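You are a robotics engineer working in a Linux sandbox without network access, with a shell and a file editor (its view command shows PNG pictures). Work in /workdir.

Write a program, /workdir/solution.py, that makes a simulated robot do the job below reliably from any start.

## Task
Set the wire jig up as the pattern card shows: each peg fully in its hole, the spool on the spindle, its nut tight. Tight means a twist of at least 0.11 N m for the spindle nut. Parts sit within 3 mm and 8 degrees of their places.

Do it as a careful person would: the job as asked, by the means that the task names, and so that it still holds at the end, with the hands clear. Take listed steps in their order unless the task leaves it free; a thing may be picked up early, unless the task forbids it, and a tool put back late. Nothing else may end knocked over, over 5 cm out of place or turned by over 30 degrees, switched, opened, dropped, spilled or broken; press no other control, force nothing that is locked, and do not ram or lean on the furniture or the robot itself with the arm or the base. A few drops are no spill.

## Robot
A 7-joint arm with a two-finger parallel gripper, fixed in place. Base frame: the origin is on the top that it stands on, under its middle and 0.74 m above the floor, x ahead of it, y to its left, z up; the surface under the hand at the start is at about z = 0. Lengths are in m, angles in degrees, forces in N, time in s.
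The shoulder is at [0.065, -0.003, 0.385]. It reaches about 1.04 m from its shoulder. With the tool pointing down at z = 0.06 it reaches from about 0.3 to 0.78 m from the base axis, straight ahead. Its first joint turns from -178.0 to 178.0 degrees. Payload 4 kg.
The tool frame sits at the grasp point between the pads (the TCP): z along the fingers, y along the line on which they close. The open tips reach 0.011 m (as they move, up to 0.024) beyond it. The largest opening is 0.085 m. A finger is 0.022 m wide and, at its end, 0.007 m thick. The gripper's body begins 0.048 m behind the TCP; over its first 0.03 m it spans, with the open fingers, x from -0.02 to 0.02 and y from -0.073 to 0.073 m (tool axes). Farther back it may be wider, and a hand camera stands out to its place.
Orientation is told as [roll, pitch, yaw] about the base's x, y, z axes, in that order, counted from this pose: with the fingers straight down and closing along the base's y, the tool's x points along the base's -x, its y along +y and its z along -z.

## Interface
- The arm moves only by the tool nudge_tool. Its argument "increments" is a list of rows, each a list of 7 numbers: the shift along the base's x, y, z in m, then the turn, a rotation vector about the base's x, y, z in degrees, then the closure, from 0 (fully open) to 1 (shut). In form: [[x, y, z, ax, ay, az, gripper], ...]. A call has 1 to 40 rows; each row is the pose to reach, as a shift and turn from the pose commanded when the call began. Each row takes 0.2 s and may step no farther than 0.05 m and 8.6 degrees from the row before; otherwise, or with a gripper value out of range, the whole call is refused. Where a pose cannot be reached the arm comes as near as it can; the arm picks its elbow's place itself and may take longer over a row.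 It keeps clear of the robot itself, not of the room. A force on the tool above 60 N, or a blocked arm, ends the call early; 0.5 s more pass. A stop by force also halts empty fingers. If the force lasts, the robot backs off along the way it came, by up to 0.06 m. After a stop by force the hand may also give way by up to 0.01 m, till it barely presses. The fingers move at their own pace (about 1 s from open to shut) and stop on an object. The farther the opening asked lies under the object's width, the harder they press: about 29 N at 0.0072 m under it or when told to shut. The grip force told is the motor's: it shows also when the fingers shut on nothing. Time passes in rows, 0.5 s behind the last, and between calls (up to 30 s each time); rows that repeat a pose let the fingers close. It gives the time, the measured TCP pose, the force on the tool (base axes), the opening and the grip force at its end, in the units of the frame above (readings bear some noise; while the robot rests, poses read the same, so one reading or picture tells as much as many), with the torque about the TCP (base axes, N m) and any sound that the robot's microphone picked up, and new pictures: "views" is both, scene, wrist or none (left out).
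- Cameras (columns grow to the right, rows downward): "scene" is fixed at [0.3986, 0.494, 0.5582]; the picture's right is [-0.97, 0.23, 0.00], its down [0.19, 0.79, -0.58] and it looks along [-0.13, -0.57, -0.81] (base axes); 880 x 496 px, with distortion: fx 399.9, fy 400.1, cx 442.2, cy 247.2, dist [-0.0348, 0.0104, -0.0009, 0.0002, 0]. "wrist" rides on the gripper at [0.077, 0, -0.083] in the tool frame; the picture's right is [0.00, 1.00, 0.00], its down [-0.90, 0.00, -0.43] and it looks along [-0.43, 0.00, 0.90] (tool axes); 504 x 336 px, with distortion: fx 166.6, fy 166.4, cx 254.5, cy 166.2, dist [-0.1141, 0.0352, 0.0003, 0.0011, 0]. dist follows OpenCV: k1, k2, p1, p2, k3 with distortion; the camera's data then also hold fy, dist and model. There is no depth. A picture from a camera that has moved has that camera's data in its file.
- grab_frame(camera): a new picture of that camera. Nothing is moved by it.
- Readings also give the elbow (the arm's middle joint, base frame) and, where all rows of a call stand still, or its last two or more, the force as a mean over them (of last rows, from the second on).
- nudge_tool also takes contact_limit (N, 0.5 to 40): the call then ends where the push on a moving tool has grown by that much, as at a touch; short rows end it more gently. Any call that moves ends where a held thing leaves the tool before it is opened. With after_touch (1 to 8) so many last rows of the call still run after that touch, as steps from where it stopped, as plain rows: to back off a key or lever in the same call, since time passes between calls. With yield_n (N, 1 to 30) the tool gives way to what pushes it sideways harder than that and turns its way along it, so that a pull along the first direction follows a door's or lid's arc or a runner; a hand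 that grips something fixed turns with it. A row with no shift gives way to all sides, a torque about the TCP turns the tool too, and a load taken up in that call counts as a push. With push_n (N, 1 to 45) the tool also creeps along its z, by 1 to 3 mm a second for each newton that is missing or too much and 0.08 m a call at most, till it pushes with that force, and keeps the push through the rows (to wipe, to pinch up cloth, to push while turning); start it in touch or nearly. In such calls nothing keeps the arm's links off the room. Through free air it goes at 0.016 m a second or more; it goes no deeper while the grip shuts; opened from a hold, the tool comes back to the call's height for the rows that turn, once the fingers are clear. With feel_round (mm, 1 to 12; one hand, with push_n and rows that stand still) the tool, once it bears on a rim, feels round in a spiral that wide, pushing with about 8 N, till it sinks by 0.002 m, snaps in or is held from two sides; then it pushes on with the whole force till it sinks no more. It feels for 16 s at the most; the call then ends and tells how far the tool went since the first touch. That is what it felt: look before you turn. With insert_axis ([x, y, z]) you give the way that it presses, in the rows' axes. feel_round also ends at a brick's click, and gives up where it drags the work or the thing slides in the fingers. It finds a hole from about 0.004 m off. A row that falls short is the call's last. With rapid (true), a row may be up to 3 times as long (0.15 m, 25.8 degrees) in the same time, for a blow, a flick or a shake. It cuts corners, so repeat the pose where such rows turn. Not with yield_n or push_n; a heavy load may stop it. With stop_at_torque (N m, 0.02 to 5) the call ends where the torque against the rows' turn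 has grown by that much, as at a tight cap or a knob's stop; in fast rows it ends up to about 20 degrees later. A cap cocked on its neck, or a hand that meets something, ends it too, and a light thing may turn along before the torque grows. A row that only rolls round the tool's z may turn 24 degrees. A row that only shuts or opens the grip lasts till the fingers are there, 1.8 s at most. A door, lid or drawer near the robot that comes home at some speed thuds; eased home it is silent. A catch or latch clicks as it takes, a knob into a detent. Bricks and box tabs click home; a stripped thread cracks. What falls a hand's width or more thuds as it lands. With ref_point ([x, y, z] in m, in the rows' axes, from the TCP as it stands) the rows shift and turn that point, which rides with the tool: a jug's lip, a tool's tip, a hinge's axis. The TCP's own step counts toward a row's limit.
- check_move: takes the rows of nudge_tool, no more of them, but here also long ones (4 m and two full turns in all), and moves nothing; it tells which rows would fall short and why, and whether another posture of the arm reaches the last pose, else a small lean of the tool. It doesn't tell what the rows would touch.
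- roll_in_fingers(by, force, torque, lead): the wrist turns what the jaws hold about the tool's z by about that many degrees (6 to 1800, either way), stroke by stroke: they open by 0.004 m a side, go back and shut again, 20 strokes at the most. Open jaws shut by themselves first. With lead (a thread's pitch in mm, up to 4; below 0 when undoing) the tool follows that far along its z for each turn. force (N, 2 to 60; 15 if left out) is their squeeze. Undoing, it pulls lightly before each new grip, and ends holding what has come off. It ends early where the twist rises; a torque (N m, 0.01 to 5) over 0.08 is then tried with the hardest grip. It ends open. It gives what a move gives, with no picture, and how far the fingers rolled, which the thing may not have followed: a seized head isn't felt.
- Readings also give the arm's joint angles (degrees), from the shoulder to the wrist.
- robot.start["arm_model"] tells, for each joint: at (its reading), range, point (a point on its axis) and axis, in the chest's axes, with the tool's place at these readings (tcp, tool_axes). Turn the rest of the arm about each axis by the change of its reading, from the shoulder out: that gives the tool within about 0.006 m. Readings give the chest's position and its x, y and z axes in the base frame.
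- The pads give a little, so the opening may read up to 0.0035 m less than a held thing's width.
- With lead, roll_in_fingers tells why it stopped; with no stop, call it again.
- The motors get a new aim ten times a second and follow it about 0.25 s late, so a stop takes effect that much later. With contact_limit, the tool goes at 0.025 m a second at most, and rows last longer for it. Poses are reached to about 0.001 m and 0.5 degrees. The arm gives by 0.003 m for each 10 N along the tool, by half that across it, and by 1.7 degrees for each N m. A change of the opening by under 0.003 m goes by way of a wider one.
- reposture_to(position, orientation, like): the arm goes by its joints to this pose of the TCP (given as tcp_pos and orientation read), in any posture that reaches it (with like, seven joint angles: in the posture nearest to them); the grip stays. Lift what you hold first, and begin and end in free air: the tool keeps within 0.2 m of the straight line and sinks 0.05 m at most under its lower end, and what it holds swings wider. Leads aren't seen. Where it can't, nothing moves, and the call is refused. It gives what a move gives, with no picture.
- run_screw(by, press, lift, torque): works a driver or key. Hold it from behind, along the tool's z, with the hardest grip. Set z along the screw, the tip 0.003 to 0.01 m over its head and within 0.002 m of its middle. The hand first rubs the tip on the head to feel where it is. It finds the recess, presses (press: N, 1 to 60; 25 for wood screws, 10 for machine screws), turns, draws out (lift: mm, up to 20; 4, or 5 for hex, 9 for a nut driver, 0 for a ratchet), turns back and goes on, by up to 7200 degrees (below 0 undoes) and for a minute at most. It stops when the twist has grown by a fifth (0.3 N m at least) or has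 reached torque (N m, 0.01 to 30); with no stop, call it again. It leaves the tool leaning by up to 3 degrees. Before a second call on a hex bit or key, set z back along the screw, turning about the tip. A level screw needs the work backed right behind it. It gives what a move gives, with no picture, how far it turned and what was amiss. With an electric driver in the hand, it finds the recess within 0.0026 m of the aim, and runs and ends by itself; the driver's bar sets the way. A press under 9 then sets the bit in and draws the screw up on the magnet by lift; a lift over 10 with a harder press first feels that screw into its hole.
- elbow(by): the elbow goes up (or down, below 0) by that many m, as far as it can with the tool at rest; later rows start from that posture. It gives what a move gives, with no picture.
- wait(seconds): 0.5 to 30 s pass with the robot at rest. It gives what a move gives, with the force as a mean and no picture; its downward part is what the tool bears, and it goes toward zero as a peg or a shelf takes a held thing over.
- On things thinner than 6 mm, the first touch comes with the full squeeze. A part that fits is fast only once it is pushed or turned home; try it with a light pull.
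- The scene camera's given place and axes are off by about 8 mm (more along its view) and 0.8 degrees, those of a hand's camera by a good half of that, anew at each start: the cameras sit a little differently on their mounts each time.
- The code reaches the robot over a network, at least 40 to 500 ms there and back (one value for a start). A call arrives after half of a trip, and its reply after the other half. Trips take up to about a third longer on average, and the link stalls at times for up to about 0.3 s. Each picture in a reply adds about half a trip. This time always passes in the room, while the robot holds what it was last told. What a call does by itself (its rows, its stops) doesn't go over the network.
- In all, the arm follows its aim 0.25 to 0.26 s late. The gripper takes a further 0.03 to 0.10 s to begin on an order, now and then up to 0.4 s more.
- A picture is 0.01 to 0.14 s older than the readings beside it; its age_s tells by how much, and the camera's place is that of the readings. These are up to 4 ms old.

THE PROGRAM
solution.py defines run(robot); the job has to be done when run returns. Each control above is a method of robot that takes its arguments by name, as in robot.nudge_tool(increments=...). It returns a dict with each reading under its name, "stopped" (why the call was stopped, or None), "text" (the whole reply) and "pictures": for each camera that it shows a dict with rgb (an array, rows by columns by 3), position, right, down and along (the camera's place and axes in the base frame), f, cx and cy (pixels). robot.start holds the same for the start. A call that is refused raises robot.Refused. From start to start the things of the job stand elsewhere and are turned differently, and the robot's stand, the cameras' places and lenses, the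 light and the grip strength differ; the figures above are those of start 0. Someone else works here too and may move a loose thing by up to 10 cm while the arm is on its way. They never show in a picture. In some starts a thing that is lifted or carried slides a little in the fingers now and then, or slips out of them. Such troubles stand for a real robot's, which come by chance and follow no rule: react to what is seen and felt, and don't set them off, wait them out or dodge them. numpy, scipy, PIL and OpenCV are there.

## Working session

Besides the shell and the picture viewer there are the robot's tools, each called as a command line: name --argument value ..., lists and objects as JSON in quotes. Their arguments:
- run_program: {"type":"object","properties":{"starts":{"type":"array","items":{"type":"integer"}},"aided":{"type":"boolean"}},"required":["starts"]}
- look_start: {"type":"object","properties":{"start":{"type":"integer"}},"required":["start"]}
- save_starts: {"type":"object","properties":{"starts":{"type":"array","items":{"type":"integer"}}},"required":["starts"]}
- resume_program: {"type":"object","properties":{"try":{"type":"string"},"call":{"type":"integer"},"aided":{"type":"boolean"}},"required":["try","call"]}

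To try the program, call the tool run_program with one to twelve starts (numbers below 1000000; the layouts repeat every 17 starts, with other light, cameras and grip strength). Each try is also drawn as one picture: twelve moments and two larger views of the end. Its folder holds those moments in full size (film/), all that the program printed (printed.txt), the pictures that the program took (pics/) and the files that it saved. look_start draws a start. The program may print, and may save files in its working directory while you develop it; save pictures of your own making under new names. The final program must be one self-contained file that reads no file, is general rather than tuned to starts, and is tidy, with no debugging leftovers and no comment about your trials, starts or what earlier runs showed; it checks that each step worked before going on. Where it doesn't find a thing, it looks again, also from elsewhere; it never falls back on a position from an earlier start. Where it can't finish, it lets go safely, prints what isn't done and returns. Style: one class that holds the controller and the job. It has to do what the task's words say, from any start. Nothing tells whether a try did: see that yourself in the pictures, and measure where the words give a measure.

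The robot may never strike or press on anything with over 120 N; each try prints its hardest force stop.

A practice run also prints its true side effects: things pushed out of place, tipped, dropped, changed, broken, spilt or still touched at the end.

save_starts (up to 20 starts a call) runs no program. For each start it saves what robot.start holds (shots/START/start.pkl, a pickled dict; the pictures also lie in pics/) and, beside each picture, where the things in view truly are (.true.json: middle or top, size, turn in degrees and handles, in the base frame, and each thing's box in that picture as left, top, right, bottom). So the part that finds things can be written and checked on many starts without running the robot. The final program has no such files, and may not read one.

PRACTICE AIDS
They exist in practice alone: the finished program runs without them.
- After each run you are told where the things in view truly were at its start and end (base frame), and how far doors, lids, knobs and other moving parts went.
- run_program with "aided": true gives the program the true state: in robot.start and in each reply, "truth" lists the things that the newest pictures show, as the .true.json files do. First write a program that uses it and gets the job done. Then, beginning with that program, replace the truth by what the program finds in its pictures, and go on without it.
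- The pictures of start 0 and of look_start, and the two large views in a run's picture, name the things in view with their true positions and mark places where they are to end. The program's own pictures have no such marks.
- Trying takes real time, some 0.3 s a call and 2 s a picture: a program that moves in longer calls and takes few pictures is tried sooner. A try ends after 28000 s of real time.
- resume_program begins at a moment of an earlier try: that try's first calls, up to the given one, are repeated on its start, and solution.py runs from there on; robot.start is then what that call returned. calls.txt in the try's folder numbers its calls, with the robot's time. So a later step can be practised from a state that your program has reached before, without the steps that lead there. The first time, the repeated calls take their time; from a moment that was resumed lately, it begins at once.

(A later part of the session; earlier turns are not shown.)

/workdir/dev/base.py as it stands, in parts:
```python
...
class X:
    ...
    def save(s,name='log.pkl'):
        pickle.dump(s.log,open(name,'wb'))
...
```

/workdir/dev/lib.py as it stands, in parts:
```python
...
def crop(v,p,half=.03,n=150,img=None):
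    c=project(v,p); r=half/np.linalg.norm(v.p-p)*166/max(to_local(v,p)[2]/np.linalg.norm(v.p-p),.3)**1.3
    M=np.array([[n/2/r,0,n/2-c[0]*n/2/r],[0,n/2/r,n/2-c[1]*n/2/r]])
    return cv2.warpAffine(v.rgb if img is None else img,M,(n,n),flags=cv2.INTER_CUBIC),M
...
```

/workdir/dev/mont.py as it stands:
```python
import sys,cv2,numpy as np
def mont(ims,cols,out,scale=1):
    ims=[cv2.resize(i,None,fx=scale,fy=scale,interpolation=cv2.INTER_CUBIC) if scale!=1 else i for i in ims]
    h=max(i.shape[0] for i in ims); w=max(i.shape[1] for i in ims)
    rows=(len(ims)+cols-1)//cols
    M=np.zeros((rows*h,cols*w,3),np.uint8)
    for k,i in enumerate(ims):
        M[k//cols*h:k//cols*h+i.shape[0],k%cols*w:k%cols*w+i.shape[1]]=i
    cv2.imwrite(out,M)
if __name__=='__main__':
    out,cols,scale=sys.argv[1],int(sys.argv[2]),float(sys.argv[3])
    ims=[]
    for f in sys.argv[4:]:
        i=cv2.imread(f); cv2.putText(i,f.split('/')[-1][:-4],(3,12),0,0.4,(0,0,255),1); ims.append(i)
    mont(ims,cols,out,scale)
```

run_program --starts '[510003,510006,510009,510010,510015]'

```text
start 510003: the program ran to its end; ended at 1108 s after 541 calls; force stops 0; side effects: none; picture: runs/047_start510003/film.png
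truly, at the start (base frame, m): wire jig middle [0.444, 0.194, 0.032], turned -79.0 degrees; large former middle [0.663, 0.198, 0.016], turned 51.0 degrees; large former middle [0.679, -0.054, 0.016], turned -79.0 degrees; medium former middle [0.564, 0.014, 0.028], turned -93.0 degrees; medium former middle [0.784, -0.079, 0.016], turned -158.0 degrees; brass peg middle [0.792, -0.045, 0.016], turned 32.0 degrees; brass peg middle [0.828, 0.131, 0.016], turned 27.0 degrees; brass peg middle [0.514, -0.029, 0.028], turned 176.0 degrees; brass peg middle [0.614, 0.153, 0.028], turned 158.0 degrees; brass peg middle [0.653, 0.157, 0.028], turned 85.0 degrees; copper spool middle [0.275, 0.189, 0.011], turned -155.0 degrees; spindle nut middle [0.215, 0.068, 0.019], turned -111.0 degrees; jig parts board middle [0.49, 0.064, 0.013], turned -180.0 degrees
truly, at the end (base frame, m): wire jig middle [0.443, 0.195, 0.032], turned -79.0 degrees; large former middle [0.464, 0.193, 0.036], turned 94.0 degrees; large former middle [0.449, 0.271, 0.03], turned -61.0 degrees; medium former middle [0.406, 0.181, 0.037], turned -53.0 degrees; medium former middle [0.39, 0.259, 0.031], turned -113.0 degrees; brass peg middle [0.457, 0.232, 0.033], turned 57.0 degrees; brass peg middle [0.492, 0.259, 0.031], turned 67.0 degrees; brass peg middle [0.378, 0.216, 0.034], turned -143.0 degrees; brass peg middle [0.499, 0.22, 0.034], turned 171.0 degrees; brass peg middle [0.417, 0.225, 0.034], turned 111.0 degrees; copper spool middle [0.478, 0.119, 0.036], turned -174.0 degrees; spindle nut middle [0.479, 0.12, 0.056], turned -115.0 degrees; jig parts board middle [0.49, 0.064, 0.013], turned -180.0 degrees; jig pattern card middle [0.47, -0.211, 0.133], turned 178.0 degrees
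The jig is set up as the card shows.

start 510006: the program ran to its end; ended at 1086 s after 491 calls; force stops 0; side effects: none; picture: runs/047_start510006/film.png
truly, at the start (base frame, m): wire jig middle [0.296, 0.252, 0.031], turned 146.0 degrees; large former middle [0.61, 0.403, 0.016], turned 27.0 degrees; large former middle [0.528, 0.443, 0.016], turned -96.0 degrees; medium former middle [0.411, 0.132, 0.028], turned -53.0 degrees; medium former middle [0.487, 0.126, 0.028], turned -177.0 degrees; brass peg middle [0.378, 0.107, 0.028], turned -115.0 degrees; brass peg middle [0.488, 0.389, 0.016], turned -16.0 degrees; brass peg middle [0.659, 0.229, 0.016], turned 100.0 degrees; brass peg middle [0.631, 0.261, 0.028], turned -122.0 degrees; brass peg middle [0.451, 0.034, 0.016], turned 110.0 degrees; copper spool middle [0.203, 0.064, 0.023], turned 155.0 degrees; spindle nut middle [0.218, -0.012, 0.019], turned 179.0 degrees; jig pattern card middle [0.593, -0.064, 0.133], turned -125.0 degrees
truly, at the end (base frame, m): wire jig middle [0.253, 0.294, 0.029], turned 144.0 degrees; large former middle [0.235, 0.282, 0.033], turned 50.0 degrees; large former middle [0.3, 0.235, 0.036], turned -102.0 degrees; medium former middle [0.335, 0.283, 0.036], turned -30.0 degrees; medium former middle [0.271, 0.33, 0.032], turned -134.0 degrees; brass peg middle [0.228, 0.238, 0.034], turned -17.0 degrees; brass peg middle [0.315, 0.323, 0.034], turned -8.0 degrees; brass peg middle [0.268, 0.258, 0.034], turned 124.0 degrees; brass peg middle [0.292, 0.29, 0.034], turned -99.0 degrees; brass peg middle [0.26, 0.214, 0.036], turned 152.0 degrees; copper spool middle [0.176, 0.327, 0.024], turned 167.0 degrees; spindle nut middle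 [0.175, 0.327, 0.043], turned -97.0 degrees; jig parts board middle [0.407, 0.144, 0.013], turned -135.0 degrees
Setback: the brass peg left the fingers.
The jig is set up as the card shows.

start 510009: the program ran to its end; ended at 1062 s after 521 calls; force stops 0; side effects: none; picture: runs/047_start510009/film.png
truly, at the start (base frame, m): wire jig middle [0.398, 0.332, 0.033], turned 78.0 degrees; large former middle [0.463, 0.146, 0.028], turned -50.0 degrees; large former middle [0.359, 0.056, 0.016], turned 140.0 degrees; medium former middle [0.714, 0.328, 0.016], turned -55.0 degrees; medium former middle [0.63, 0.342, 0.016], turned -143.0 degrees; brass peg middle [0.515, 0.173, 0.028], turned -37.0 degrees; brass peg middle [0.741, 0.156, 0.016], turned -155.0 degrees; brass peg middle [0.398, 0.107, 0.016], turned -67.0 degrees; brass peg middle [0.611, 0.248, 0.028], turned 153.0 degrees; brass peg middle [0.77, 0.248, 0.016], turned 138.0 degrees; copper spool middle [0.243, 0.326, 0.019], turned -8.0 degrees; spindle nut middle [0.196, 0.121, 0.019], turned 80.0 degrees; jig parts board middle [0.44, 0.214, 0.013], turned -180.0 degrees
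truly, at the end (base frame, m): wire jig middle [0.397, 0.334, 0.033], turned 78.0 degrees; large former middle [0.379, 0.345, 0.036], turned -15.0 degrees; large former middle [0.363, 0.267, 0.042], turned -60.0 degrees; medium former middle [0.438, 0.333, 0.037], turned -37.0 degrees; medium former middle [0.421, 0.255, 0.043], turned -140.0 degrees; brass peg middle [0.45, 0.29, 0.04], turned -137.0 degrees; brass peg middle [0.328, 0.294, 0.04], turned -34.0 degrees; brass peg middle [0.371, 0.306, 0.039], turned 155.0 degrees; brass peg middle [0.41, 0.298, 0.039], turned 156.0 degrees; copper spool middle [0.394, 0.417, 0.025], turned -22.0 degrees; spindle nut middle [0.394, 0.419, 0.044], turned 101.0 degrees; jig parts board middle [0.44, 0.213, 0.013], turned -180.0 degrees; jig pattern card middle [0.414, -0.058, 0.133], turned 180.0 degrees
Setback: the nut is no longer where it was.
The jig is set up as the card shows.

start 510010: the program ran to its end; ended at 1349 s after 728 calls; force stops 0; side effects: none; picture: runs/047_start510010/film.png
truly, at the start (base frame, m): wire jig middle [0.384, 0.191, 0.035], turned -135.0 degrees; large former middle [0.704, 0.346, 0.016], turned -81.0 degrees; large former middle [0.424, 0.449, 0.016], turned -91.0 degrees; medium former middle [0.661, 0.462, 0.016], turned 96.0 degrees; medium former middle [0.4, 0.388, 0.016], turned 5.0 degrees; brass peg middle [0.592, 0.438, 0.028], turned 20.0 degrees; brass peg middle [0.55, 0.405, 0.028], turned 138.0 degrees; brass peg middle [0.555, 0.496, 0.016], turned -142.0 degrees; brass peg middle [0.64, 0.295, 0.016], turned -36.0 degrees; brass peg middle [0.596, 0.49, 0.016], turned -76.0 degrees; copper spool middle [0.225, 0.225, 0.011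], turned 16.0 degrees; spindle nut middle [0.204, -0.033, 0.007], turned 20.0 degrees; jig pattern card middle [0.585, -0.001, 0.133], turned -136.0 degrees; jig parts board middle [0.407, 0.215, 0.013], turned -135.0 degrees
truly, at the end (base frame, m): wire jig middle [0.384, 0.192, 0.035], turned -135.0 degrees; large former middle [0.45, 0.23, 0.039], turned -66.0 degrees; large former middle [0.393, 0.174, 0.039], turned -116.0 degrees; medium former middle [0.351, 0.216, 0.039], turned 85.0 degrees; medium former middle [0.408, 0.273, 0.039], turned -27.0 degrees; brass peg middle [0.365, 0.259, 0.039], turned 34.0 degrees; brass peg middle [0.464, 0.187, 0.039], turned 131.0 degrees; brass peg middle [0.393, 0.23, 0.039], turned -157.0 degrees; brass peg middle [0.436, 0.159, 0.039], turned -36.0 degrees; brass peg middle [0.422, 0.202, 0.039], turned -91.0 degrees; copper spool middle [0.34, 0.12, 0.033], turned -18.0 degrees; spindle nut middle [0.34, 0.121, 0.053], turned 59.0 degrees; jig parts board middle [0.407, 0.215, 0.013], turned -135.0 degrees; jig pattern card middle [0.585, -0.001, 0.133], turned -136.0 degrees
Setback: the large former left the fingers.
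Setback: the nut left the fingers.
The jig is set up as the card shows.

start 510015: the program ran to its end; ended at 1038 s after 472 calls; force stops 0; side effects: none; picture: runs/047_start510015/film.png
truly, at the start (base frame, m): wire jig middle [0.378, 0.173, 0.035], turned 128.0 degrees; large former middle [0.748, 0.348, 0.016], turned 174.0 degrees; large former middle [0.704, 0.381, 0.016], turned -166.0 degrees; medium former middle [0.646, 0.433, 0.016], turned -117.0 degrees; medium former middle [0.679, 0.125, 0.016], turned 165.0 degrees; brass peg middle [0.524, 0.354, 0.016], turned -112.0 degrees; brass peg middle [0.588, 0.228, 0.028], turned -19.0 degrees; brass peg middle [0.47, 0.291, 0.016], turned -1.0 degrees; brass peg middle [0.582, 0.195, 0.03], turned -53.0 degrees; brass peg middle [0.435, 0.282, 0.016], turned 80.0 degrees; copper spool middle [0.271, -0.101, 0.011], turned -72.0 degrees; spindle nut middle [0.568, 0.115, 0.019], turned -16.0 degrees; jig pattern card middle [0.65, -0.072, 0.133], turned -134.0 degrees; jig parts board middle [0.478, 0.144, 0.013], turned -135.0 degrees
truly, at the end (base frame, m): wire jig middle [0.377, 0.173, 0.035], turned 128.0 degrees; large former middle [0.406, 0.102, 0.039], turned 152.0 degrees; large former middle [0.357, 0.166, 0.039], turned -158.0 degrees; medium former middle [0.454, 0.139, 0.039], turned -139.0 degrees; medium former middle [0.405, 0.203, 0.039], turned 76.0 degrees; brass peg middle [0.382, 0.135, 0.039], turned -118.0 degrees; brass peg middle [0.338, 0.126, 0.039], turned -11.0 degrees; brass peg middle [0.445, 0.183, 0.039], turned -8.0 degrees; brass peg middle [0.363, 0.094, 0.039], turned 174.0 degrees; brass peg middle [0.414, 0.159, 0.039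], turned 73.0 degrees; copper spool middle [0.312, 0.225, 0.033], turned -4.0 degrees; spindle nut middle [0.311, 0.225, 0.053], turned 13.0 degrees; jig parts board middle [0.478, 0.144, 0.013], turned -135.0 degrees; jig pattern card middle [0.65, -0.072, 0.133], turned -134.0 degrees
The jig is set up as the card shows.
```

```bash
cd /workdir && cmp solution.py /tmp/final_v7.py && echo same && ls runs/047_start510009 runs/047_start510009/film && cat runs/047_start510009/printed.txt && echo ------ && cat runs/047_start510006/printed.txt && ls runs/047_start510009/pics | tail -12
```

```text
same
runs/047_start510009:
calls.txt
film
film.png
pics
printed.txt
solution.py

runs/047_start510009/film:
00_0s.png
01_42s.png
02_80s.png
03_121s.png
04_178s.png
05_253s.png
06_354s.png
07_494s.png
08_686s.png
09_805s.png
10_944s.png
11_1062s.png
Setback: the nut is no longer where it was.
The jig is set up as the card shows.
------
Setback: the brass peg left the fingers.
The jig is set up as the card shows.
434_wrist.json
434_wrist.png
439_wrist.json
439_wrist.png
557_wrist.json
557_wrist.png
559_wrist.json
559_wrist.png
561_wrist.json
561_wrist.png
564_wrist.json
564_wrist.png
```

View /workdir/runs/047_start510009/film.png

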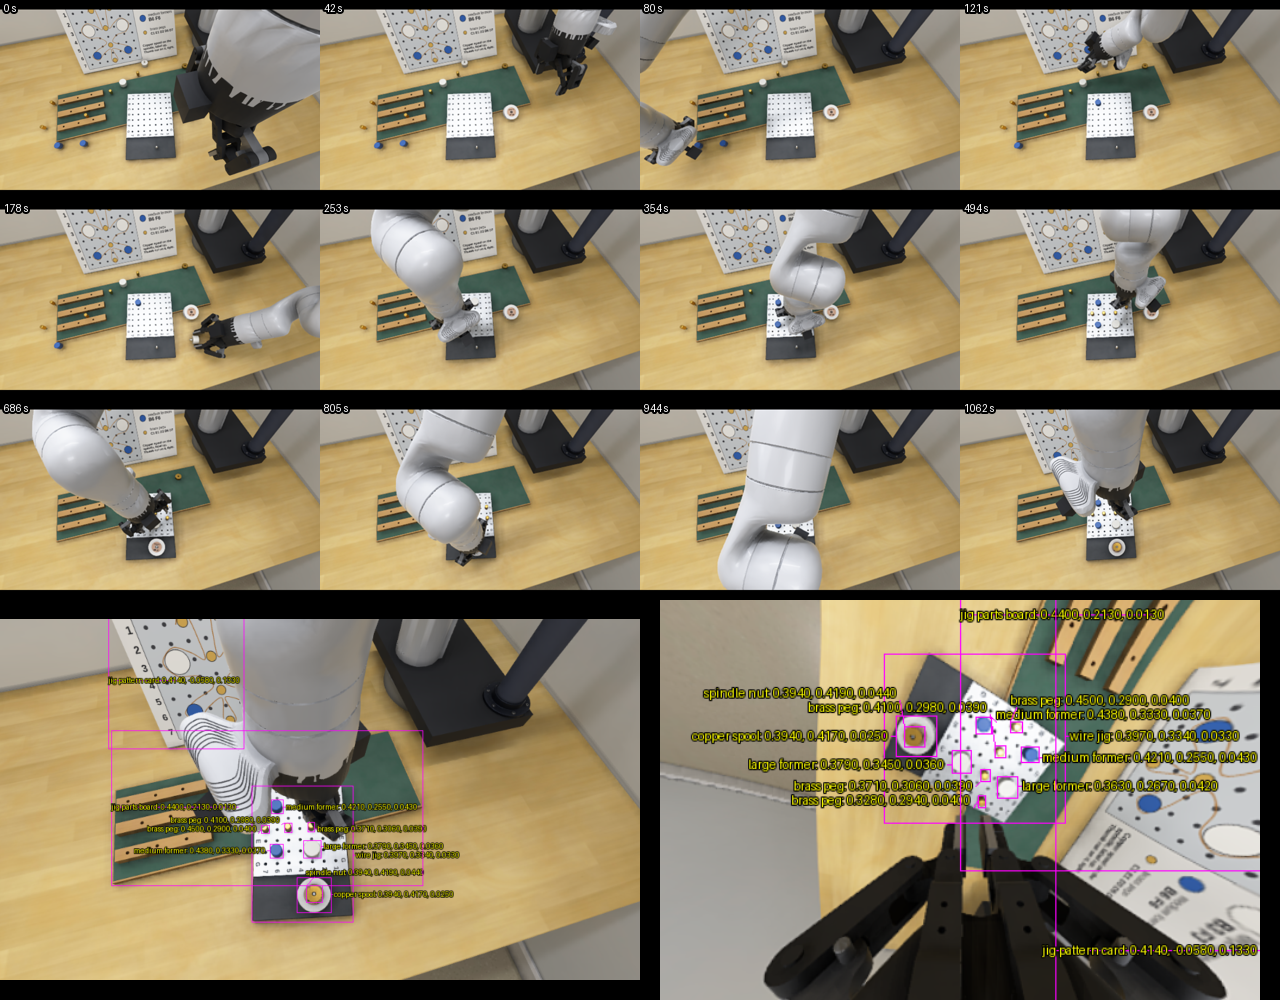

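```bash
cd /workdir && cat dev/lib.py | head -80; tail -30 runs/047_start510009/calls.txt | cut -c1-200; ls runs/047_start510009/pics/*.png | tr '\n' ' '
```

```text
import sys,pickle,glob,json,time,os
import numpy as np
sys.path.insert(0,'/workdir/dev')
from mont import mont as _mont
np.set_printoptions(precision=3,suppress=True,linewidth=200)
exec(''.join(open(f).read() for f in sorted(glob.glob('/workdir/src/p[0-9]*.py'))))
BT={0:(.478,.144,-135),1:(.478,.144,-135),2:(.443,.109,-135),3:(.49,.064,180),4:(.513,.18,-135),5:(.513,.18,-135),6:(.407,.144,-135),7:(.61,.236,0),8:(.44,-.136,180),9:(.44,.214,180),10:(.407,.215,-135),11:(.49,.164,180),12:(.61,.236,0),13:(.443,.25,-135),14:(.44,.214,180),15:(.478,.144,-135),16:(.61,.236,0)}
def true_board(s): b=BT[s%17]; return frame([b[0],b[1],0],turn(b[2]*UP))
def show(ims,cols,scale=1,out='/tmp/m.png'):
    ims=[np.clip(i,0,255).astype(np.uint8) for i in ims]
    _mont([np.ascontiguousarray(i[...,::-1]) if i.ndim==3 else np.dstack([i]*3) for i in ims],cols,out,scale)
def label(im,t):
    im=np.ascontiguousarray(np.clip(im,0,255).astype(np.uint8)); cv2.putText(im,str(t),(2,12),0,.4,(255,0,0),1); return im
def upright(o): return np.ascontiguousarray(np.rot90(o))
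RUNS={int(d.split('start')[1]):d for d in sorted(glob.glob('/workdir/runs/00[789]_*'))}
def load(s): return pickle.load(open(RUNS[s]+'/log.pkl','rb'))
def views(D,tag,mount=np.zeros(9)): return [make_view(x['pic'],mount,x['width']) for x in D['log'] if x['tag']==tag and x['cam']=='wrist']
def truth(D,name): return [t for x in D['log'] for t in x['truth'] if t['name']==name]
def yaw_of(pose): return np.degrees(np.arctan2(pose.R[1,0],pose.R[0,0]))
def wrap(a): return (a+180)%360-180
CAL=pickle.load(open('/workdir/dev/cal.pkl','rb')) if os.path.exists('/workdir/dev/cal.pkl') else {}
def part_sets(s,D=None):
    D=D or load(s); m=CAL[s]['mount']; tags=[]
    for x in D['log']:
        if isinstance(x['tag'],tuple) and x['tag'] not in tags: tags.append(x['tag'])
    for tag in tags:
        ts=[t for x in D['log'] if x['tag']==tag for t in x['truth'] if np.linalg.norm(np.array(t['centre'])-tag[1])<.002]
        yield tag,(ts[0] if len(ts)>=3 else None),views(D,tag,m)
def crop(v,p,half=.03,n=150,img=None):
    c=project(v,p); r=half/np.linalg.norm(v.p-p)*166/max(to_local(v,p)[2]/np.linalg.norm(v.p-p),.3)**1.3
    M=np.array([[n/2/r,0,n/2-c[0]*n/2/r],[0,n/2/r,n/2-c[1]*n/2/r]])
    return cv2.warpAffine(v.rgb if img is None else img,M,(n,n),flags=cv2.INTER_CUBIC),M
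NAMES={'copper spool':'spool','spindle nut':'nut'}
def true_parts(D,tags=('high','survey','scene','card')):
    out=[]
    for x in D['log']:
        if x['tag'] in tags:
            for t in x['truth']:
                n=NAMES.get(t['name'],t['name'])
                if n in SHAPES and not any(o['kind']==n and np.linalg.norm(o['c']-t['centre'])<.004 for o in out): out.append(dict(kind=n,c=np.array(t['centre']),tilt=t['tilt'],yaw=t['yaw']))
    return out
def env(s):
    c=CAL[s]; b=c['board']
    back=[card_solid(c['card'])]+jig_solids(c['jig'])[:2]+stand_solids()[:2]+wall_solids(b)
    return b,back,board_solids(b)+jig_solids(c['jig'])
def centre_of(p):
    sh=SHAPES[p.kind]; return p.p+p.axis*(sh[0][1]+sh[-1][2])/2
def draw(v,part,half=.03,n=150):
    im,M=crop(v,part.p,half,n); im=np.ascontiguousarray(np.clip(im,0,255).astype(np.uint8))
    for piece in SHAPES[part.kind]:
        for u in project(v,outline(piece,v.p,part.p[None],part.axis[None])[0]).reshape(-1,2):
            x,y=M@[*u,1]
            if 0<=x<n-1 and 0<=y<n-1: im[int(round(y)),int(round(x))]=(255,0,255)
    return im
def runlog(d):
    D=pickle.load(open(glob.glob('/workdir/runs/'+d+'*')[0]+'/log.pkl','rb'))
    for x in D['snaps']:
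        x['view']=lambda x=x,m=None: make_view(dict(x['pic'],rgb=cv2.imdecode(x['pic']['rgb'],1)),x['mount'] if m is None else m,x['width'])
    return D
def rebuilt(D,start=18):
    J=JigSetter(Record(start=pickle.load(open('/workdir/dev/parts.pkl','rb'))[start]['start']))
    J.board,J.card,J.jig,J.mount,J.slots=[D[k] for k in('board','card','jig','mount','slots')]; J.clutter=.03
    return J
_START=None
def scene_of(S):
    global _START
    import copy
    _START=_START or pickle.load(open('/workdir/dev/parts.pkl','rb'))[18]['start']
    J=JigSetter(Record(start=_START)); x=S['snaps'][-1]
    J.board,J.card,J.slots,J.jig,J.mount,J.clutter=S['env']['board'],S['env']['card'],copy.deepcopy(S['env']['slots']),x['jig'],x['mount'],.03
    for sl,f in zip(J.slots,x['filled']): sl.filled=f
    return J,[make_view(dict(y['pic'],rgb=cv2.imdecode(y['pic']['rgb'],1)),y['mount'],y['width']) for y in S['snaps']]
def pic(f):
    j=json.load(open(f.replace('.png','.json'))); j['rgb']=cv2.imread(f)[...,::-1].copy(); return j
def pics_of(d): return sorted(glob.glob(glob.glob('/workdir/runs/'+d+'*')[0]+'/pics/*.png'),key=lambda f:(int(os.path.basename(f).split('_')[0]),f))
PATTERN={(1,2):PEGS[0],(5,2):PEGS[0],(1,5):PEGS[1],(5,5):PEGS[1],(2,0):PEGS[2],(4,0):PEGS[2],(3,2):PEGS[2],(3,4):PEGS[2],(3,6):PEGS[2]}
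def wood_of(im):
    r,g,b=np.moveaxis(im[:190]+1.,2,0); w=(r/b>1.3)&(g/b>1.25)&(r>=g-3); return np.median(im[:190][w],axis=0) if w.sum()>300 else np.array([200,177,115.])
def brightened(im,blue): return np.clip(im*(blue/wood_of(im)[2]),0,255).round()
def card_sets():
492 1007.8 s nudge_tool
493 1009.0 s nudge_tool
494 1010.7 s nudge_tool
495 1012.2 s nudge_tool
496 1013.5 s nudge_tool
497 1014.7 s nudge_tool
498 1019.3 s nudge_tool
499 1020.6 s nudge_tool
500 1022.5 s nudge_tool
501 1024.3 s nudge_tool
502 1024.5 s grab_frame
503 1026.2 s nudge_tool
504 1026.5 s grab_frame
505 1028.5 s nudge_tool
506 1028.8 s grab_frame
507 1032.7 s elbow
508 1035.7 s nudge_tool
509 1035.9 s grab_frame
510 1038.1 s nudge_tool
511 1040.1 s nudge_tool
512 1044.5 s nudge_tool
513 1045.8 s nudge_tool
514 1046.8 s nudge_tool
515 1049.0 s elbow
516 1050.9 s nudge_tool
517 1055.4 s nudge_tool
518 1057.5 s nudge_tool
519 1059.0 s nudge_tool
520 1060.4 s nudge_tool
521 1061.8 s nudge_tool
runs/047_start510009/pics/000_scene.png runs/047_start510009/pics/000_wrist.png runs/047_start510009/pics/007_wrist.png runs/047_start510009/pics/009_wrist.png runs/047_start510009/pics/012_wrist.png runs/047_start510009/pics/014_wrist.png runs/047_start510009/pics/018_wrist.png runs/047_start510009/pics/020_wrist.png runs/047_start510009/pics/023_wrist.png runs/047_start510009/pics/025_wrist.png runs/047_start510009/pics/028_wrist.png runs/047_start510009/pics/033_wrist.png runs/047_start510009/pics/035_wrist.png runs/047_start510009/pics/037_wrist.png runs/047_start510009/pics/041_wrist.png runs/047_start510009/pics/043_wrist.png runs/047_start510009/pics/046_wrist.png runs/047_start510009/pics/048_wrist.png runs/047_start510009/pics/050_wrist.png runs/047_start510009/pics/053_wrist.png runs/047_start510009/pics/055_wrist.png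 runs/047_start510009/pics/059_wrist.png runs/047_start510009/pics/062_wrist.png runs/047_start510009/pics/064_wrist.png runs/047_start510009/pics/068_wrist.png runs/047_start510009/pics/074_wrist.png runs/047_start510009/pics/088_wrist.png runs/047_start510009/pics/091_wrist.png runs/047_start510009/pics/095_wrist.png runs/047_start510009/pics/098_wrist.png runs/047_start510009/pics/113_wrist.png runs/047_start510009/pics/117_wrist.png runs/047_start510009/pics/119_wrist.png runs/047_start510009/pics/125_wrist.png runs/047_start510009/pics/131_wrist.png runs/047_start510009/pics/135_wrist.png runs/047_start510009/pics/149_wrist.png runs/047_start510009/pics/151_wrist.png runs/047_start510009/pics/153_wrist.png runs/047_start510009/pics/158_wrist.png runs/047_start510009/pics/164_wrist.png runs/047_start510009/pics/176_wrist.png runs/047_start510009/pics/178_wrist.png runs/047_start510009/pics/181_wrist.png runs/047_start510009/pics/185_wrist.png runs/047_start510009/pics/191_wrist.png runs/047_start510009/pics/203_wrist.png runs/047_start510009/pics/205_wrist.png runs/047_start510009/pics/208_wrist.png runs/047_start510009/pics/211_wrist.png runs/047_start510009/pics/217_wrist.png runs/047_start510009/pics/230_wrist.png runs/047_start510009/pics/233_wrist.png runs/047_start510009/pics/235_wrist.png runs/047_start510009/pics/238_wrist.png runs/047_start510009/pics/243_wrist.png runs/047_start510009/pics/255_wrist.png runs/047_start510009/pics/257_wrist.png runs/047_start510009/pics/260_wrist.png runs/047_start510009/pics/263_wrist.png runs/047_start510009/pics/268_wrist.png runs/047_start510009/pics/280_wrist.png runs/047_start510009/pics/282_wrist.png runs/047_start510009/pics/285_wrist.png runs/047_start510009/pics/290_wrist.png runs/047_start510009/pics/295_wrist.png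 runs/047_start510009/pics/307_wrist.png runs/047_start510009/pics/309_wrist.png runs/047_start510009/pics/311_wrist.png runs/047_start510009/pics/314_wrist.png runs/047_start510009/pics/320_wrist.png runs/047_start510009/pics/322_wrist.png runs/047_start510009/pics/335_wrist.png runs/047_start510009/pics/337_wrist.png runs/047_start510009/pics/339_wrist.png runs/047_start510009/pics/342_wrist.png runs/047_start510009/pics/347_wrist.png runs/047_start510009/pics/349_wrist.png runs/047_start510009/pics/364_wrist.png runs/047_start510009/pics/366_wrist.png runs/047_start510009/pics/368_wrist.png runs/047_start510009/pics/372_wrist.png runs/047_start510009/pics/377_wrist.png runs/047_start510009/pics/380_wrist.png runs/047_start510009/pics/383_wrist.png runs/047_start510009/pics/386_wrist.png runs/047_start510009/pics/390_wrist.png runs/047_start510009/pics/392_wrist.png runs/047_start510009/pics/394_wrist.png runs/047_start510009/pics/396_wrist.png runs/047_start510009/pics/398_wrist.png runs/047_start510009/pics/400_wrist.png runs/047_start510009/pics/402_wrist.png runs/047_start510009/pics/404_wrist.png runs/047_start510009/pics/406_wrist.png runs/047_start510009/pics/408_wrist.png runs/047_start510009/pics/411_wrist.png runs/047_start510009/pics/413_wrist.png runs/047_start510009/pics/415_wrist.png runs/047_start510009/pics/418_wrist.png runs/047_start510009/pics/420_wrist.png runs/047_start510009/pics/423_wrist.png runs/047_start510009/pics/426_wrist.png runs/047_start510009/pics/429_wrist.png runs/047_start510009/pics/434_wrist.png runs/047_start510009/pics/439_wrist.png runs/047_start510009/pics/557_wrist.png runs/047_start510009/pics/559_wrist.png runs/047_start510009/pics/561_wrist.png runs/047_start510009/pics/564_wrist.png 
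```

```bash
cd /workdir && python3 -c "
from PIL import Image
import glob
fs=sorted(glob.glob('runs/047_start510009/pics/*_wrist.png'))[-4:]
W=Image.new('RGB',(2016,1344))
for i,f in enumerate(fs):
    W.paste(Image.open(f).convert('RGB').resize((1008,672),Image.LANCZOS),((i%2)*1008,(i//2)*672))
W.save('/tmp/m.png'); print(fs)
"
```

```text
['runs/047_start510009/pics/557_wrist.png', 'runs/047_start510009/pics/559_wrist.png', 'runs/047_start510009/pics/561_wrist.png', 'runs/047_start510009/pics/564_wrist.png']
```

View /tmp/m.png

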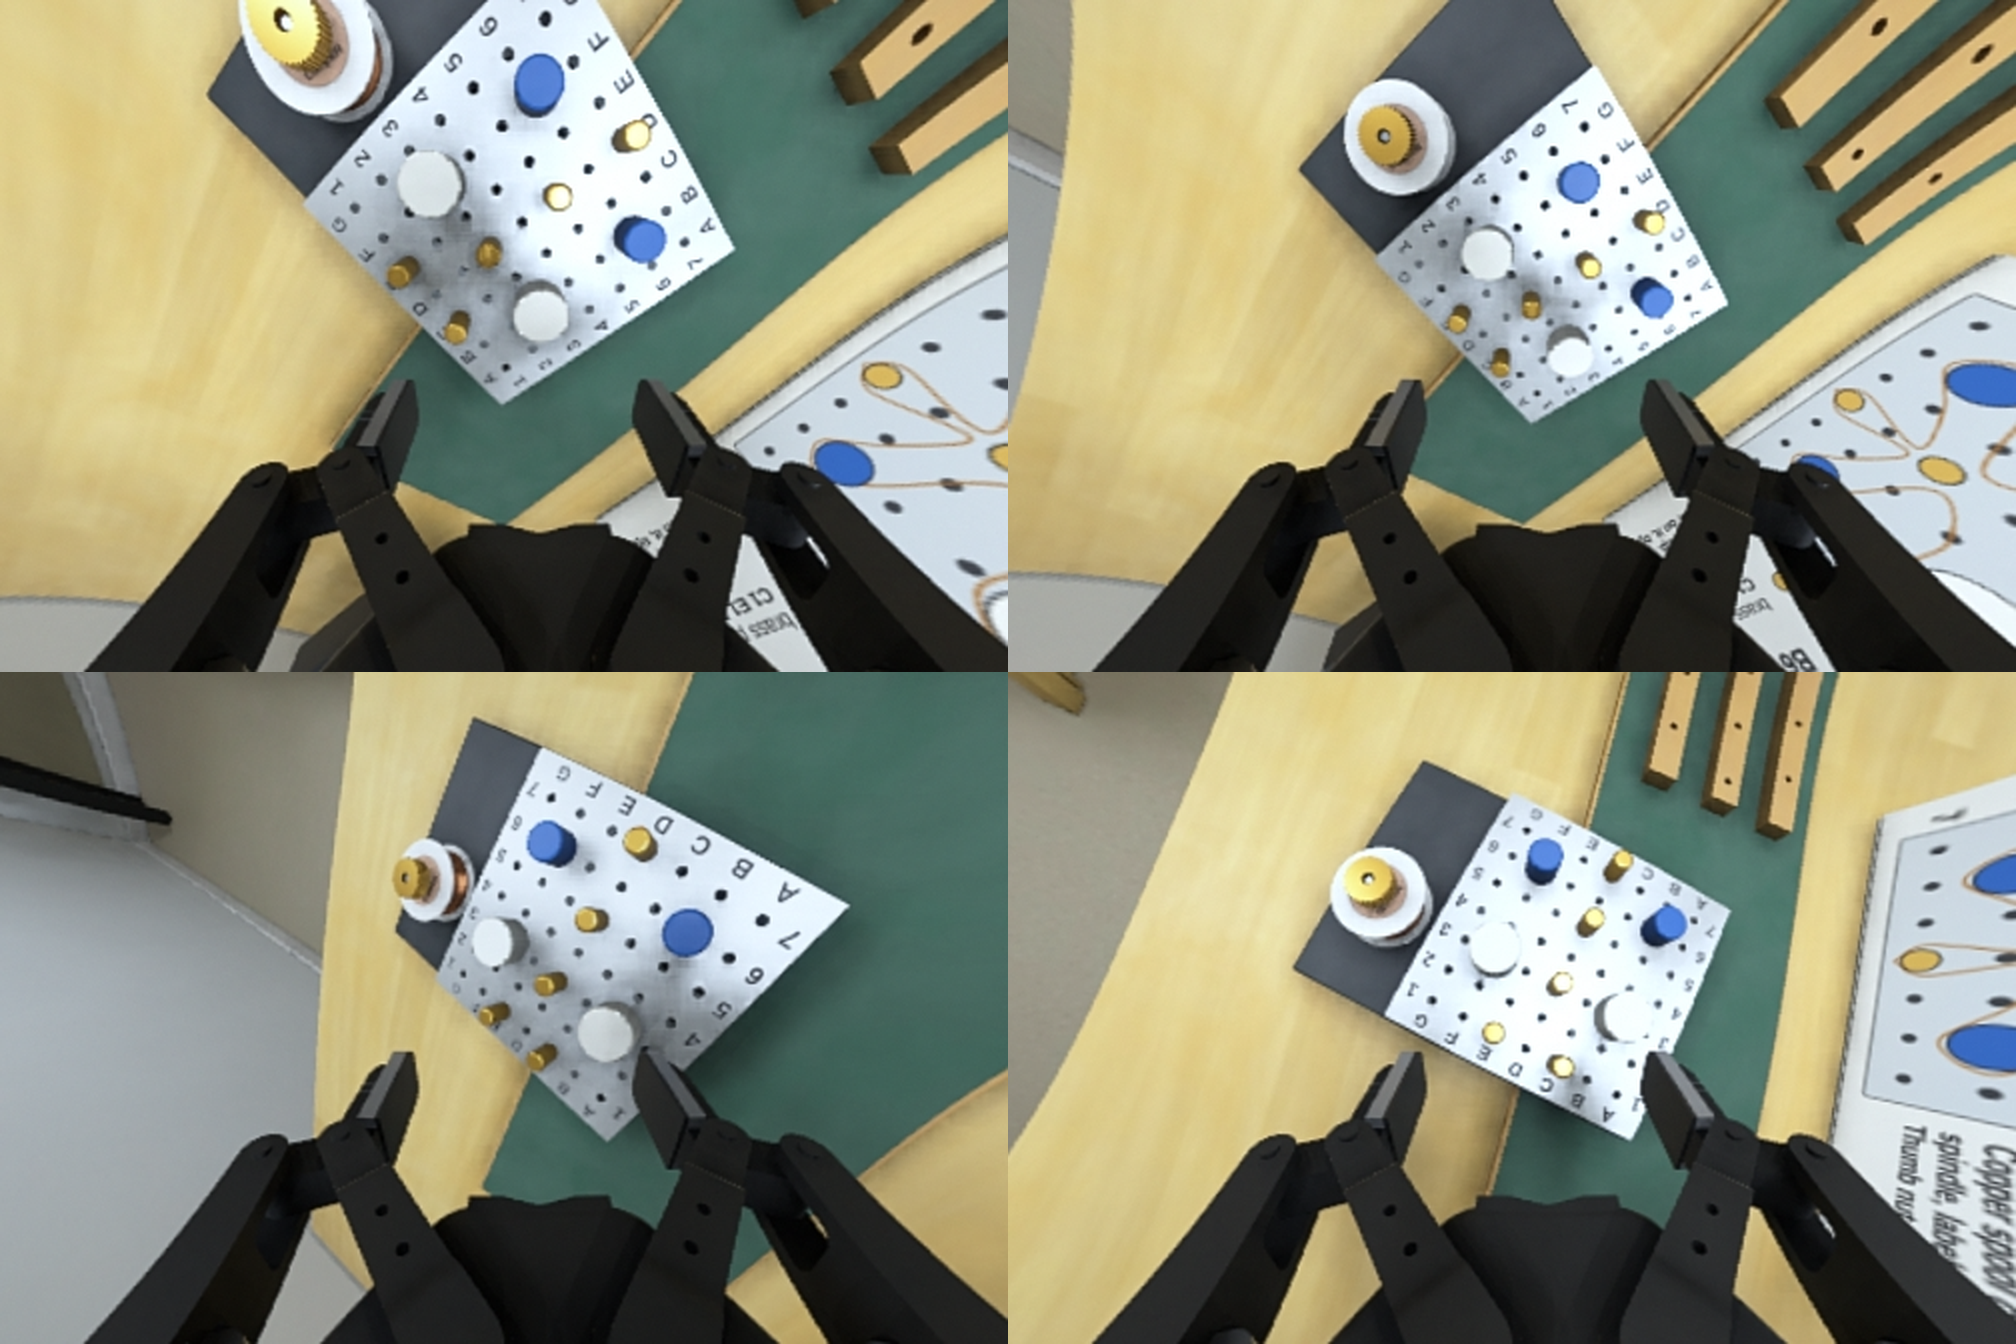

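```bash
cd /workdir && python3 -c "
from PIL import Image
a=Image.open('runs/047_start510009/film.png').convert('RGB'); print(a.size)
b=Image.open('runs/047_start510009/film/11_1062s.png').convert('RGB'); print(b.size)
W=Image.new('RGB',(1800,900))
W.paste(a.crop((880,690,1080,890)).resize((900,900),Image.LANCZOS),(0,0))
w,h=b.size
W.paste(b.crop((int(w*.36),int(h*.42),int(w*.36+h*.46),int(h*.88))).resize((900,900),Image.LANCZOS),(900,0))
W.save('/tmp/m.png')
"; grep -n "def " solution.py | tail -60
```

```text
(1280, 1000)
(640, 400)
1227:    def reposture(self, pose, angles, splits=2):
1241:    def unwind(self, spin=0.0):
1252:    def reach(self, poses):
1271:    def snap(self):
1275:    def viewpoints(self, target, distances, spots, slants, unlike=(), axis=-UP):
1300:    def looks(self, target, count, distances, spots, slants, axis=-UP):
1308:    def overviews(self, count):
1312:    def find_fixtures(self):
1332:    def read_pattern(self):
1345:    def screens(self):
1350:    def search_jig(self, views=()):
1362:    def jig_views(self, count, slants, aside=0.0):
1366:    def jig_in(self, views):
1373:    def locate_jig(self, glimpses=()):
1386:    def calibrate(self):
1400:    def supports(self):
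1404:    def backdrops(self, paint=WHITE):
1409:    def measure(self, guesses, views, spread=0.003):
1422:    def missing(self):
1425:    def wanted(self, paint):
1429:    def survey(self, wide=False):
1446:    def note(self, parts):
1451:    def forget(self, place, seen):
1456:    def on_jig(self, part, margin=0.0):
1461:    def survey_jig(self):
1476:    def inspect(self, rough):
1499:    def open_spots(self, kind):
1506:    def rest_spots(self, part):
1519:    def placings(self, held, spot, solids, least, start=None):
1524:        def effort(pose):
1544:    def free_arc(self, pose, pivot, grip, solids):
1546:        def free(degrees):
1552:    def hover(self, spot):
1556:    def plan_pick(self, part, spot):
1591:    def carries_low(self, grip, spot, solids):
1598:    def pushes(self, part, solids):
1612:    def free_leans(self, part, solids):
1614:        def free(lean):
1623:    def plan_shove(self, part):
1641:    def carried(self):
1646:    def touch(self, goal, slow, force=3.0):
1654:    def pick(self, part, grip):
1670:    def shove(self, part):
1689:    def let_go(self, up, distance):
1696:    def bring(self, spot):
1702:    def set_down(self):
1716:    def line_up(self, slot):
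1732:    def insert(self, slot):
1753:    def screw_down(self, slot, height):
1778:    def is_tight(self, slot):
1795:    def press_home(self, slot, force=3.0):
1816:    def is_seated(self, slot):
1823:    def fit(self, part):
1855:    def check(self):
1867:    def recover(self):
1879:    def review(self):
1888:    def next_kinds(self):
1896:    def step(self):
1921:    def run(self):
1944:def run(robot):
```

View /tmp/m.png

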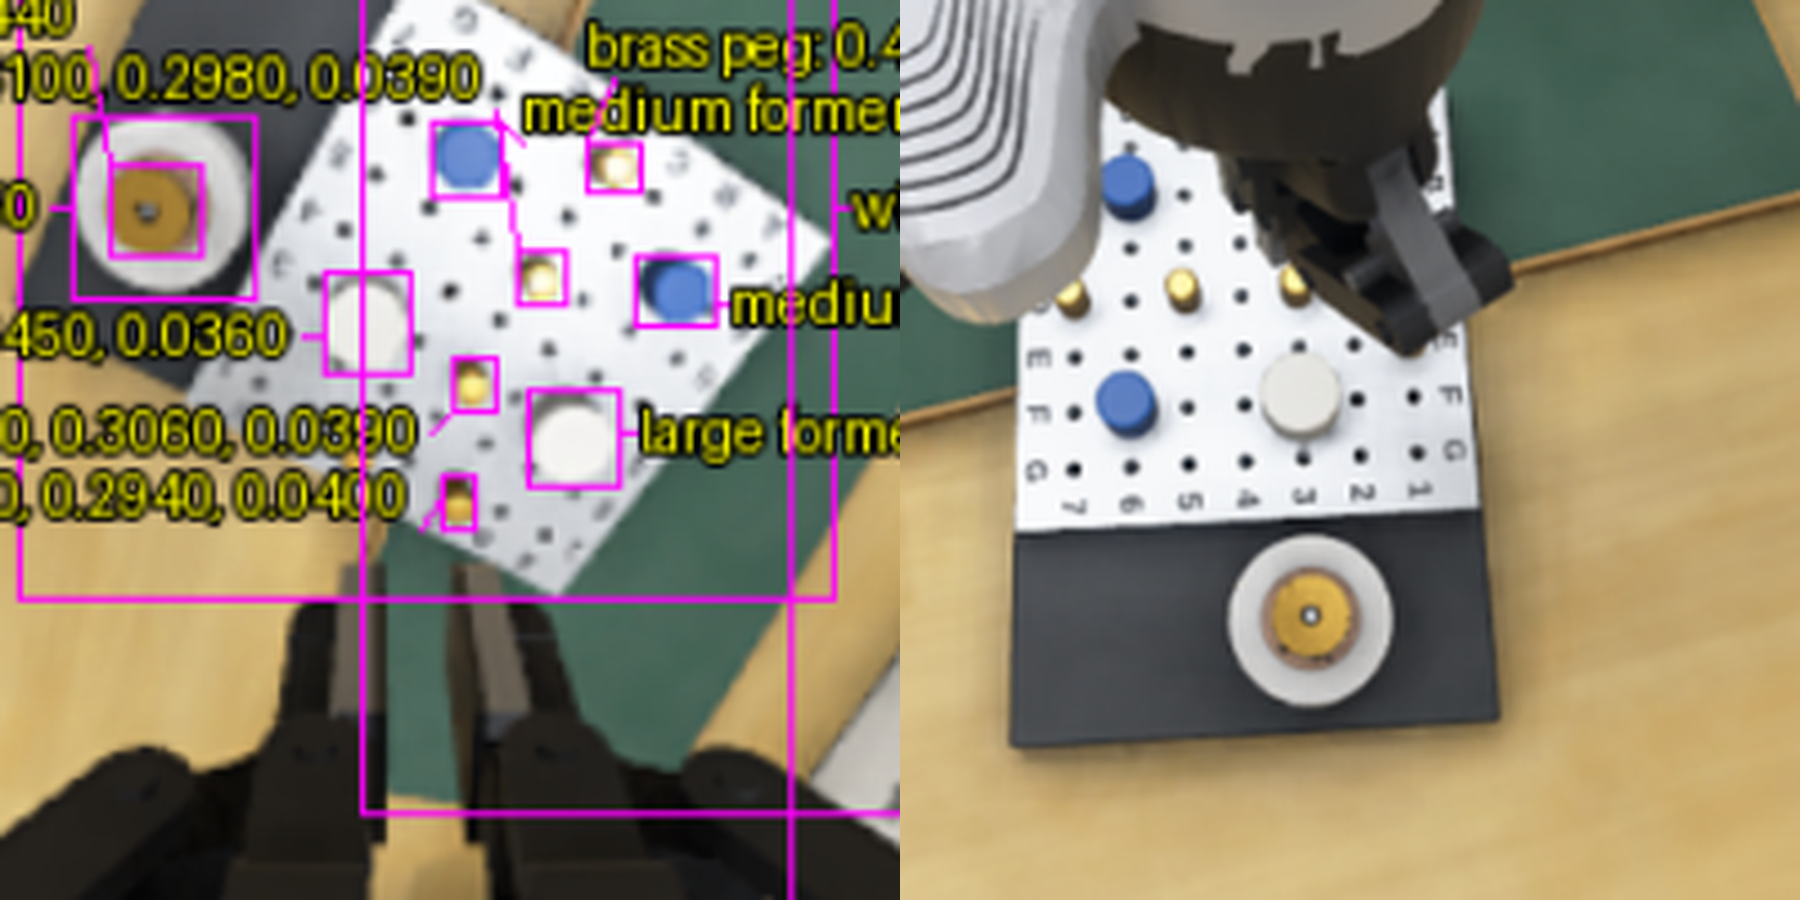

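```bash
cd /workdir && cmp solution.py /tmp/final_v7.py && cat > solution.py <<'EOF'
def run(robot):
    robot.grab_frame(camera="wrist")
    robot.nudge_tool(increments=[[0, 0, 0.02, 0, 0, 0, 0]] * 6, views="both")
    robot.nudge_tool(increments=[[-0.02 * i, -0.01 * i, 0, 0, 0, 0, 0] for i in (1, 2, 3, 3)], views="both")
EOF
```

```text
(no output)
```

resume_program --try "047_start510009" --call 521

```text
start 510009: the program ran to its end; ended at 1066 s after 3 calls; force stops 0; side effects: none; picture: runs/048_start510009/film.png
truly, at the start (base frame, m): wire jig middle [0.398, 0.332, 0.033], turned 78.0 degrees; large former middle [0.463, 0.146, 0.028], turned -50.0 degrees; large former middle [0.359, 0.056, 0.016], turned 140.0 degrees; medium former middle [0.714, 0.328, 0.016], turned -55.0 degrees; medium former middle [0.63, 0.342, 0.016], turned -143.0 degrees; brass peg middle [0.515, 0.173, 0.028], turned -37.0 degrees; brass peg middle [0.741, 0.156, 0.016], turned -155.0 degrees; brass peg middle [0.398, 0.107, 0.016], turned -67.0 degrees; brass peg middle [0.611, 0.248, 0.028], turned 153.0 degrees; brass peg middle [0.77, 0.248, 0.016], turned 138.0 degrees; copper spool middle [0.243, 0.326, 0.019], turned -8.0 degrees; spindle nut middle [0.196, 0.121, 0.019], turned 80.0 degrees; jig parts board middle [0.44, 0.214, 0.013], turned -180.0 degrees
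truly, at the end (base frame, m): wire jig middle [0.397, 0.334, 0.033], turned 78.0 degrees; large former middle [0.379, 0.345, 0.036], turned -15.0 degrees; large former middle [0.363, 0.267, 0.042], turned -60.0 degrees; medium former middle [0.438, 0.333, 0.037], turned -37.0 degrees; medium former middle [0.421, 0.255, 0.043], turned -140.0 degrees; brass peg middle [0.336, 0.333, 0.037], turned -18.0 degrees; brass peg middle [0.45, 0.29, 0.04], turned -137.0 degrees; brass peg middle [0.328, 0.294, 0.04], turned -34.0 degrees; brass peg middle [0.371, 0.306, 0.039], turned 155.0 degrees; brass peg middle [0.41, 0.298, 0.039], turned 156.0 degrees; copper spool middle [0.394, 0.417, 0.025], turned -22.0 degrees; spindle nut middle [0.394, 0.419, 0.044], turned 101.0 degrees; jig parts board middle [0.44, 0.213, 0.013], turned -180.0 degrees; jig pattern card middle [0.414, -0.058, 0.133], turned 180.0 degrees
```

```bash
cd /workdir && cp /tmp/final_v7.py solution.py && cmp solution.py runs/047_start510009/solution.py && echo restored && ls -d runs/04[6-9]*
```

```text
restored
runs/046_start510000
runs/046_start510001
runs/046_start510002
runs/046_start510004
runs/046_start510005
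runs/046_start510007
runs/046_start510008
runs/046_start510011
runs/046_start510012
runs/046_start510013
runs/046_start510014
runs/046_start510016
runs/047_start510003
runs/047_start510006
runs/047_start510009
runs/047_start510010
runs/047_start510015
runs/048_start510009
```

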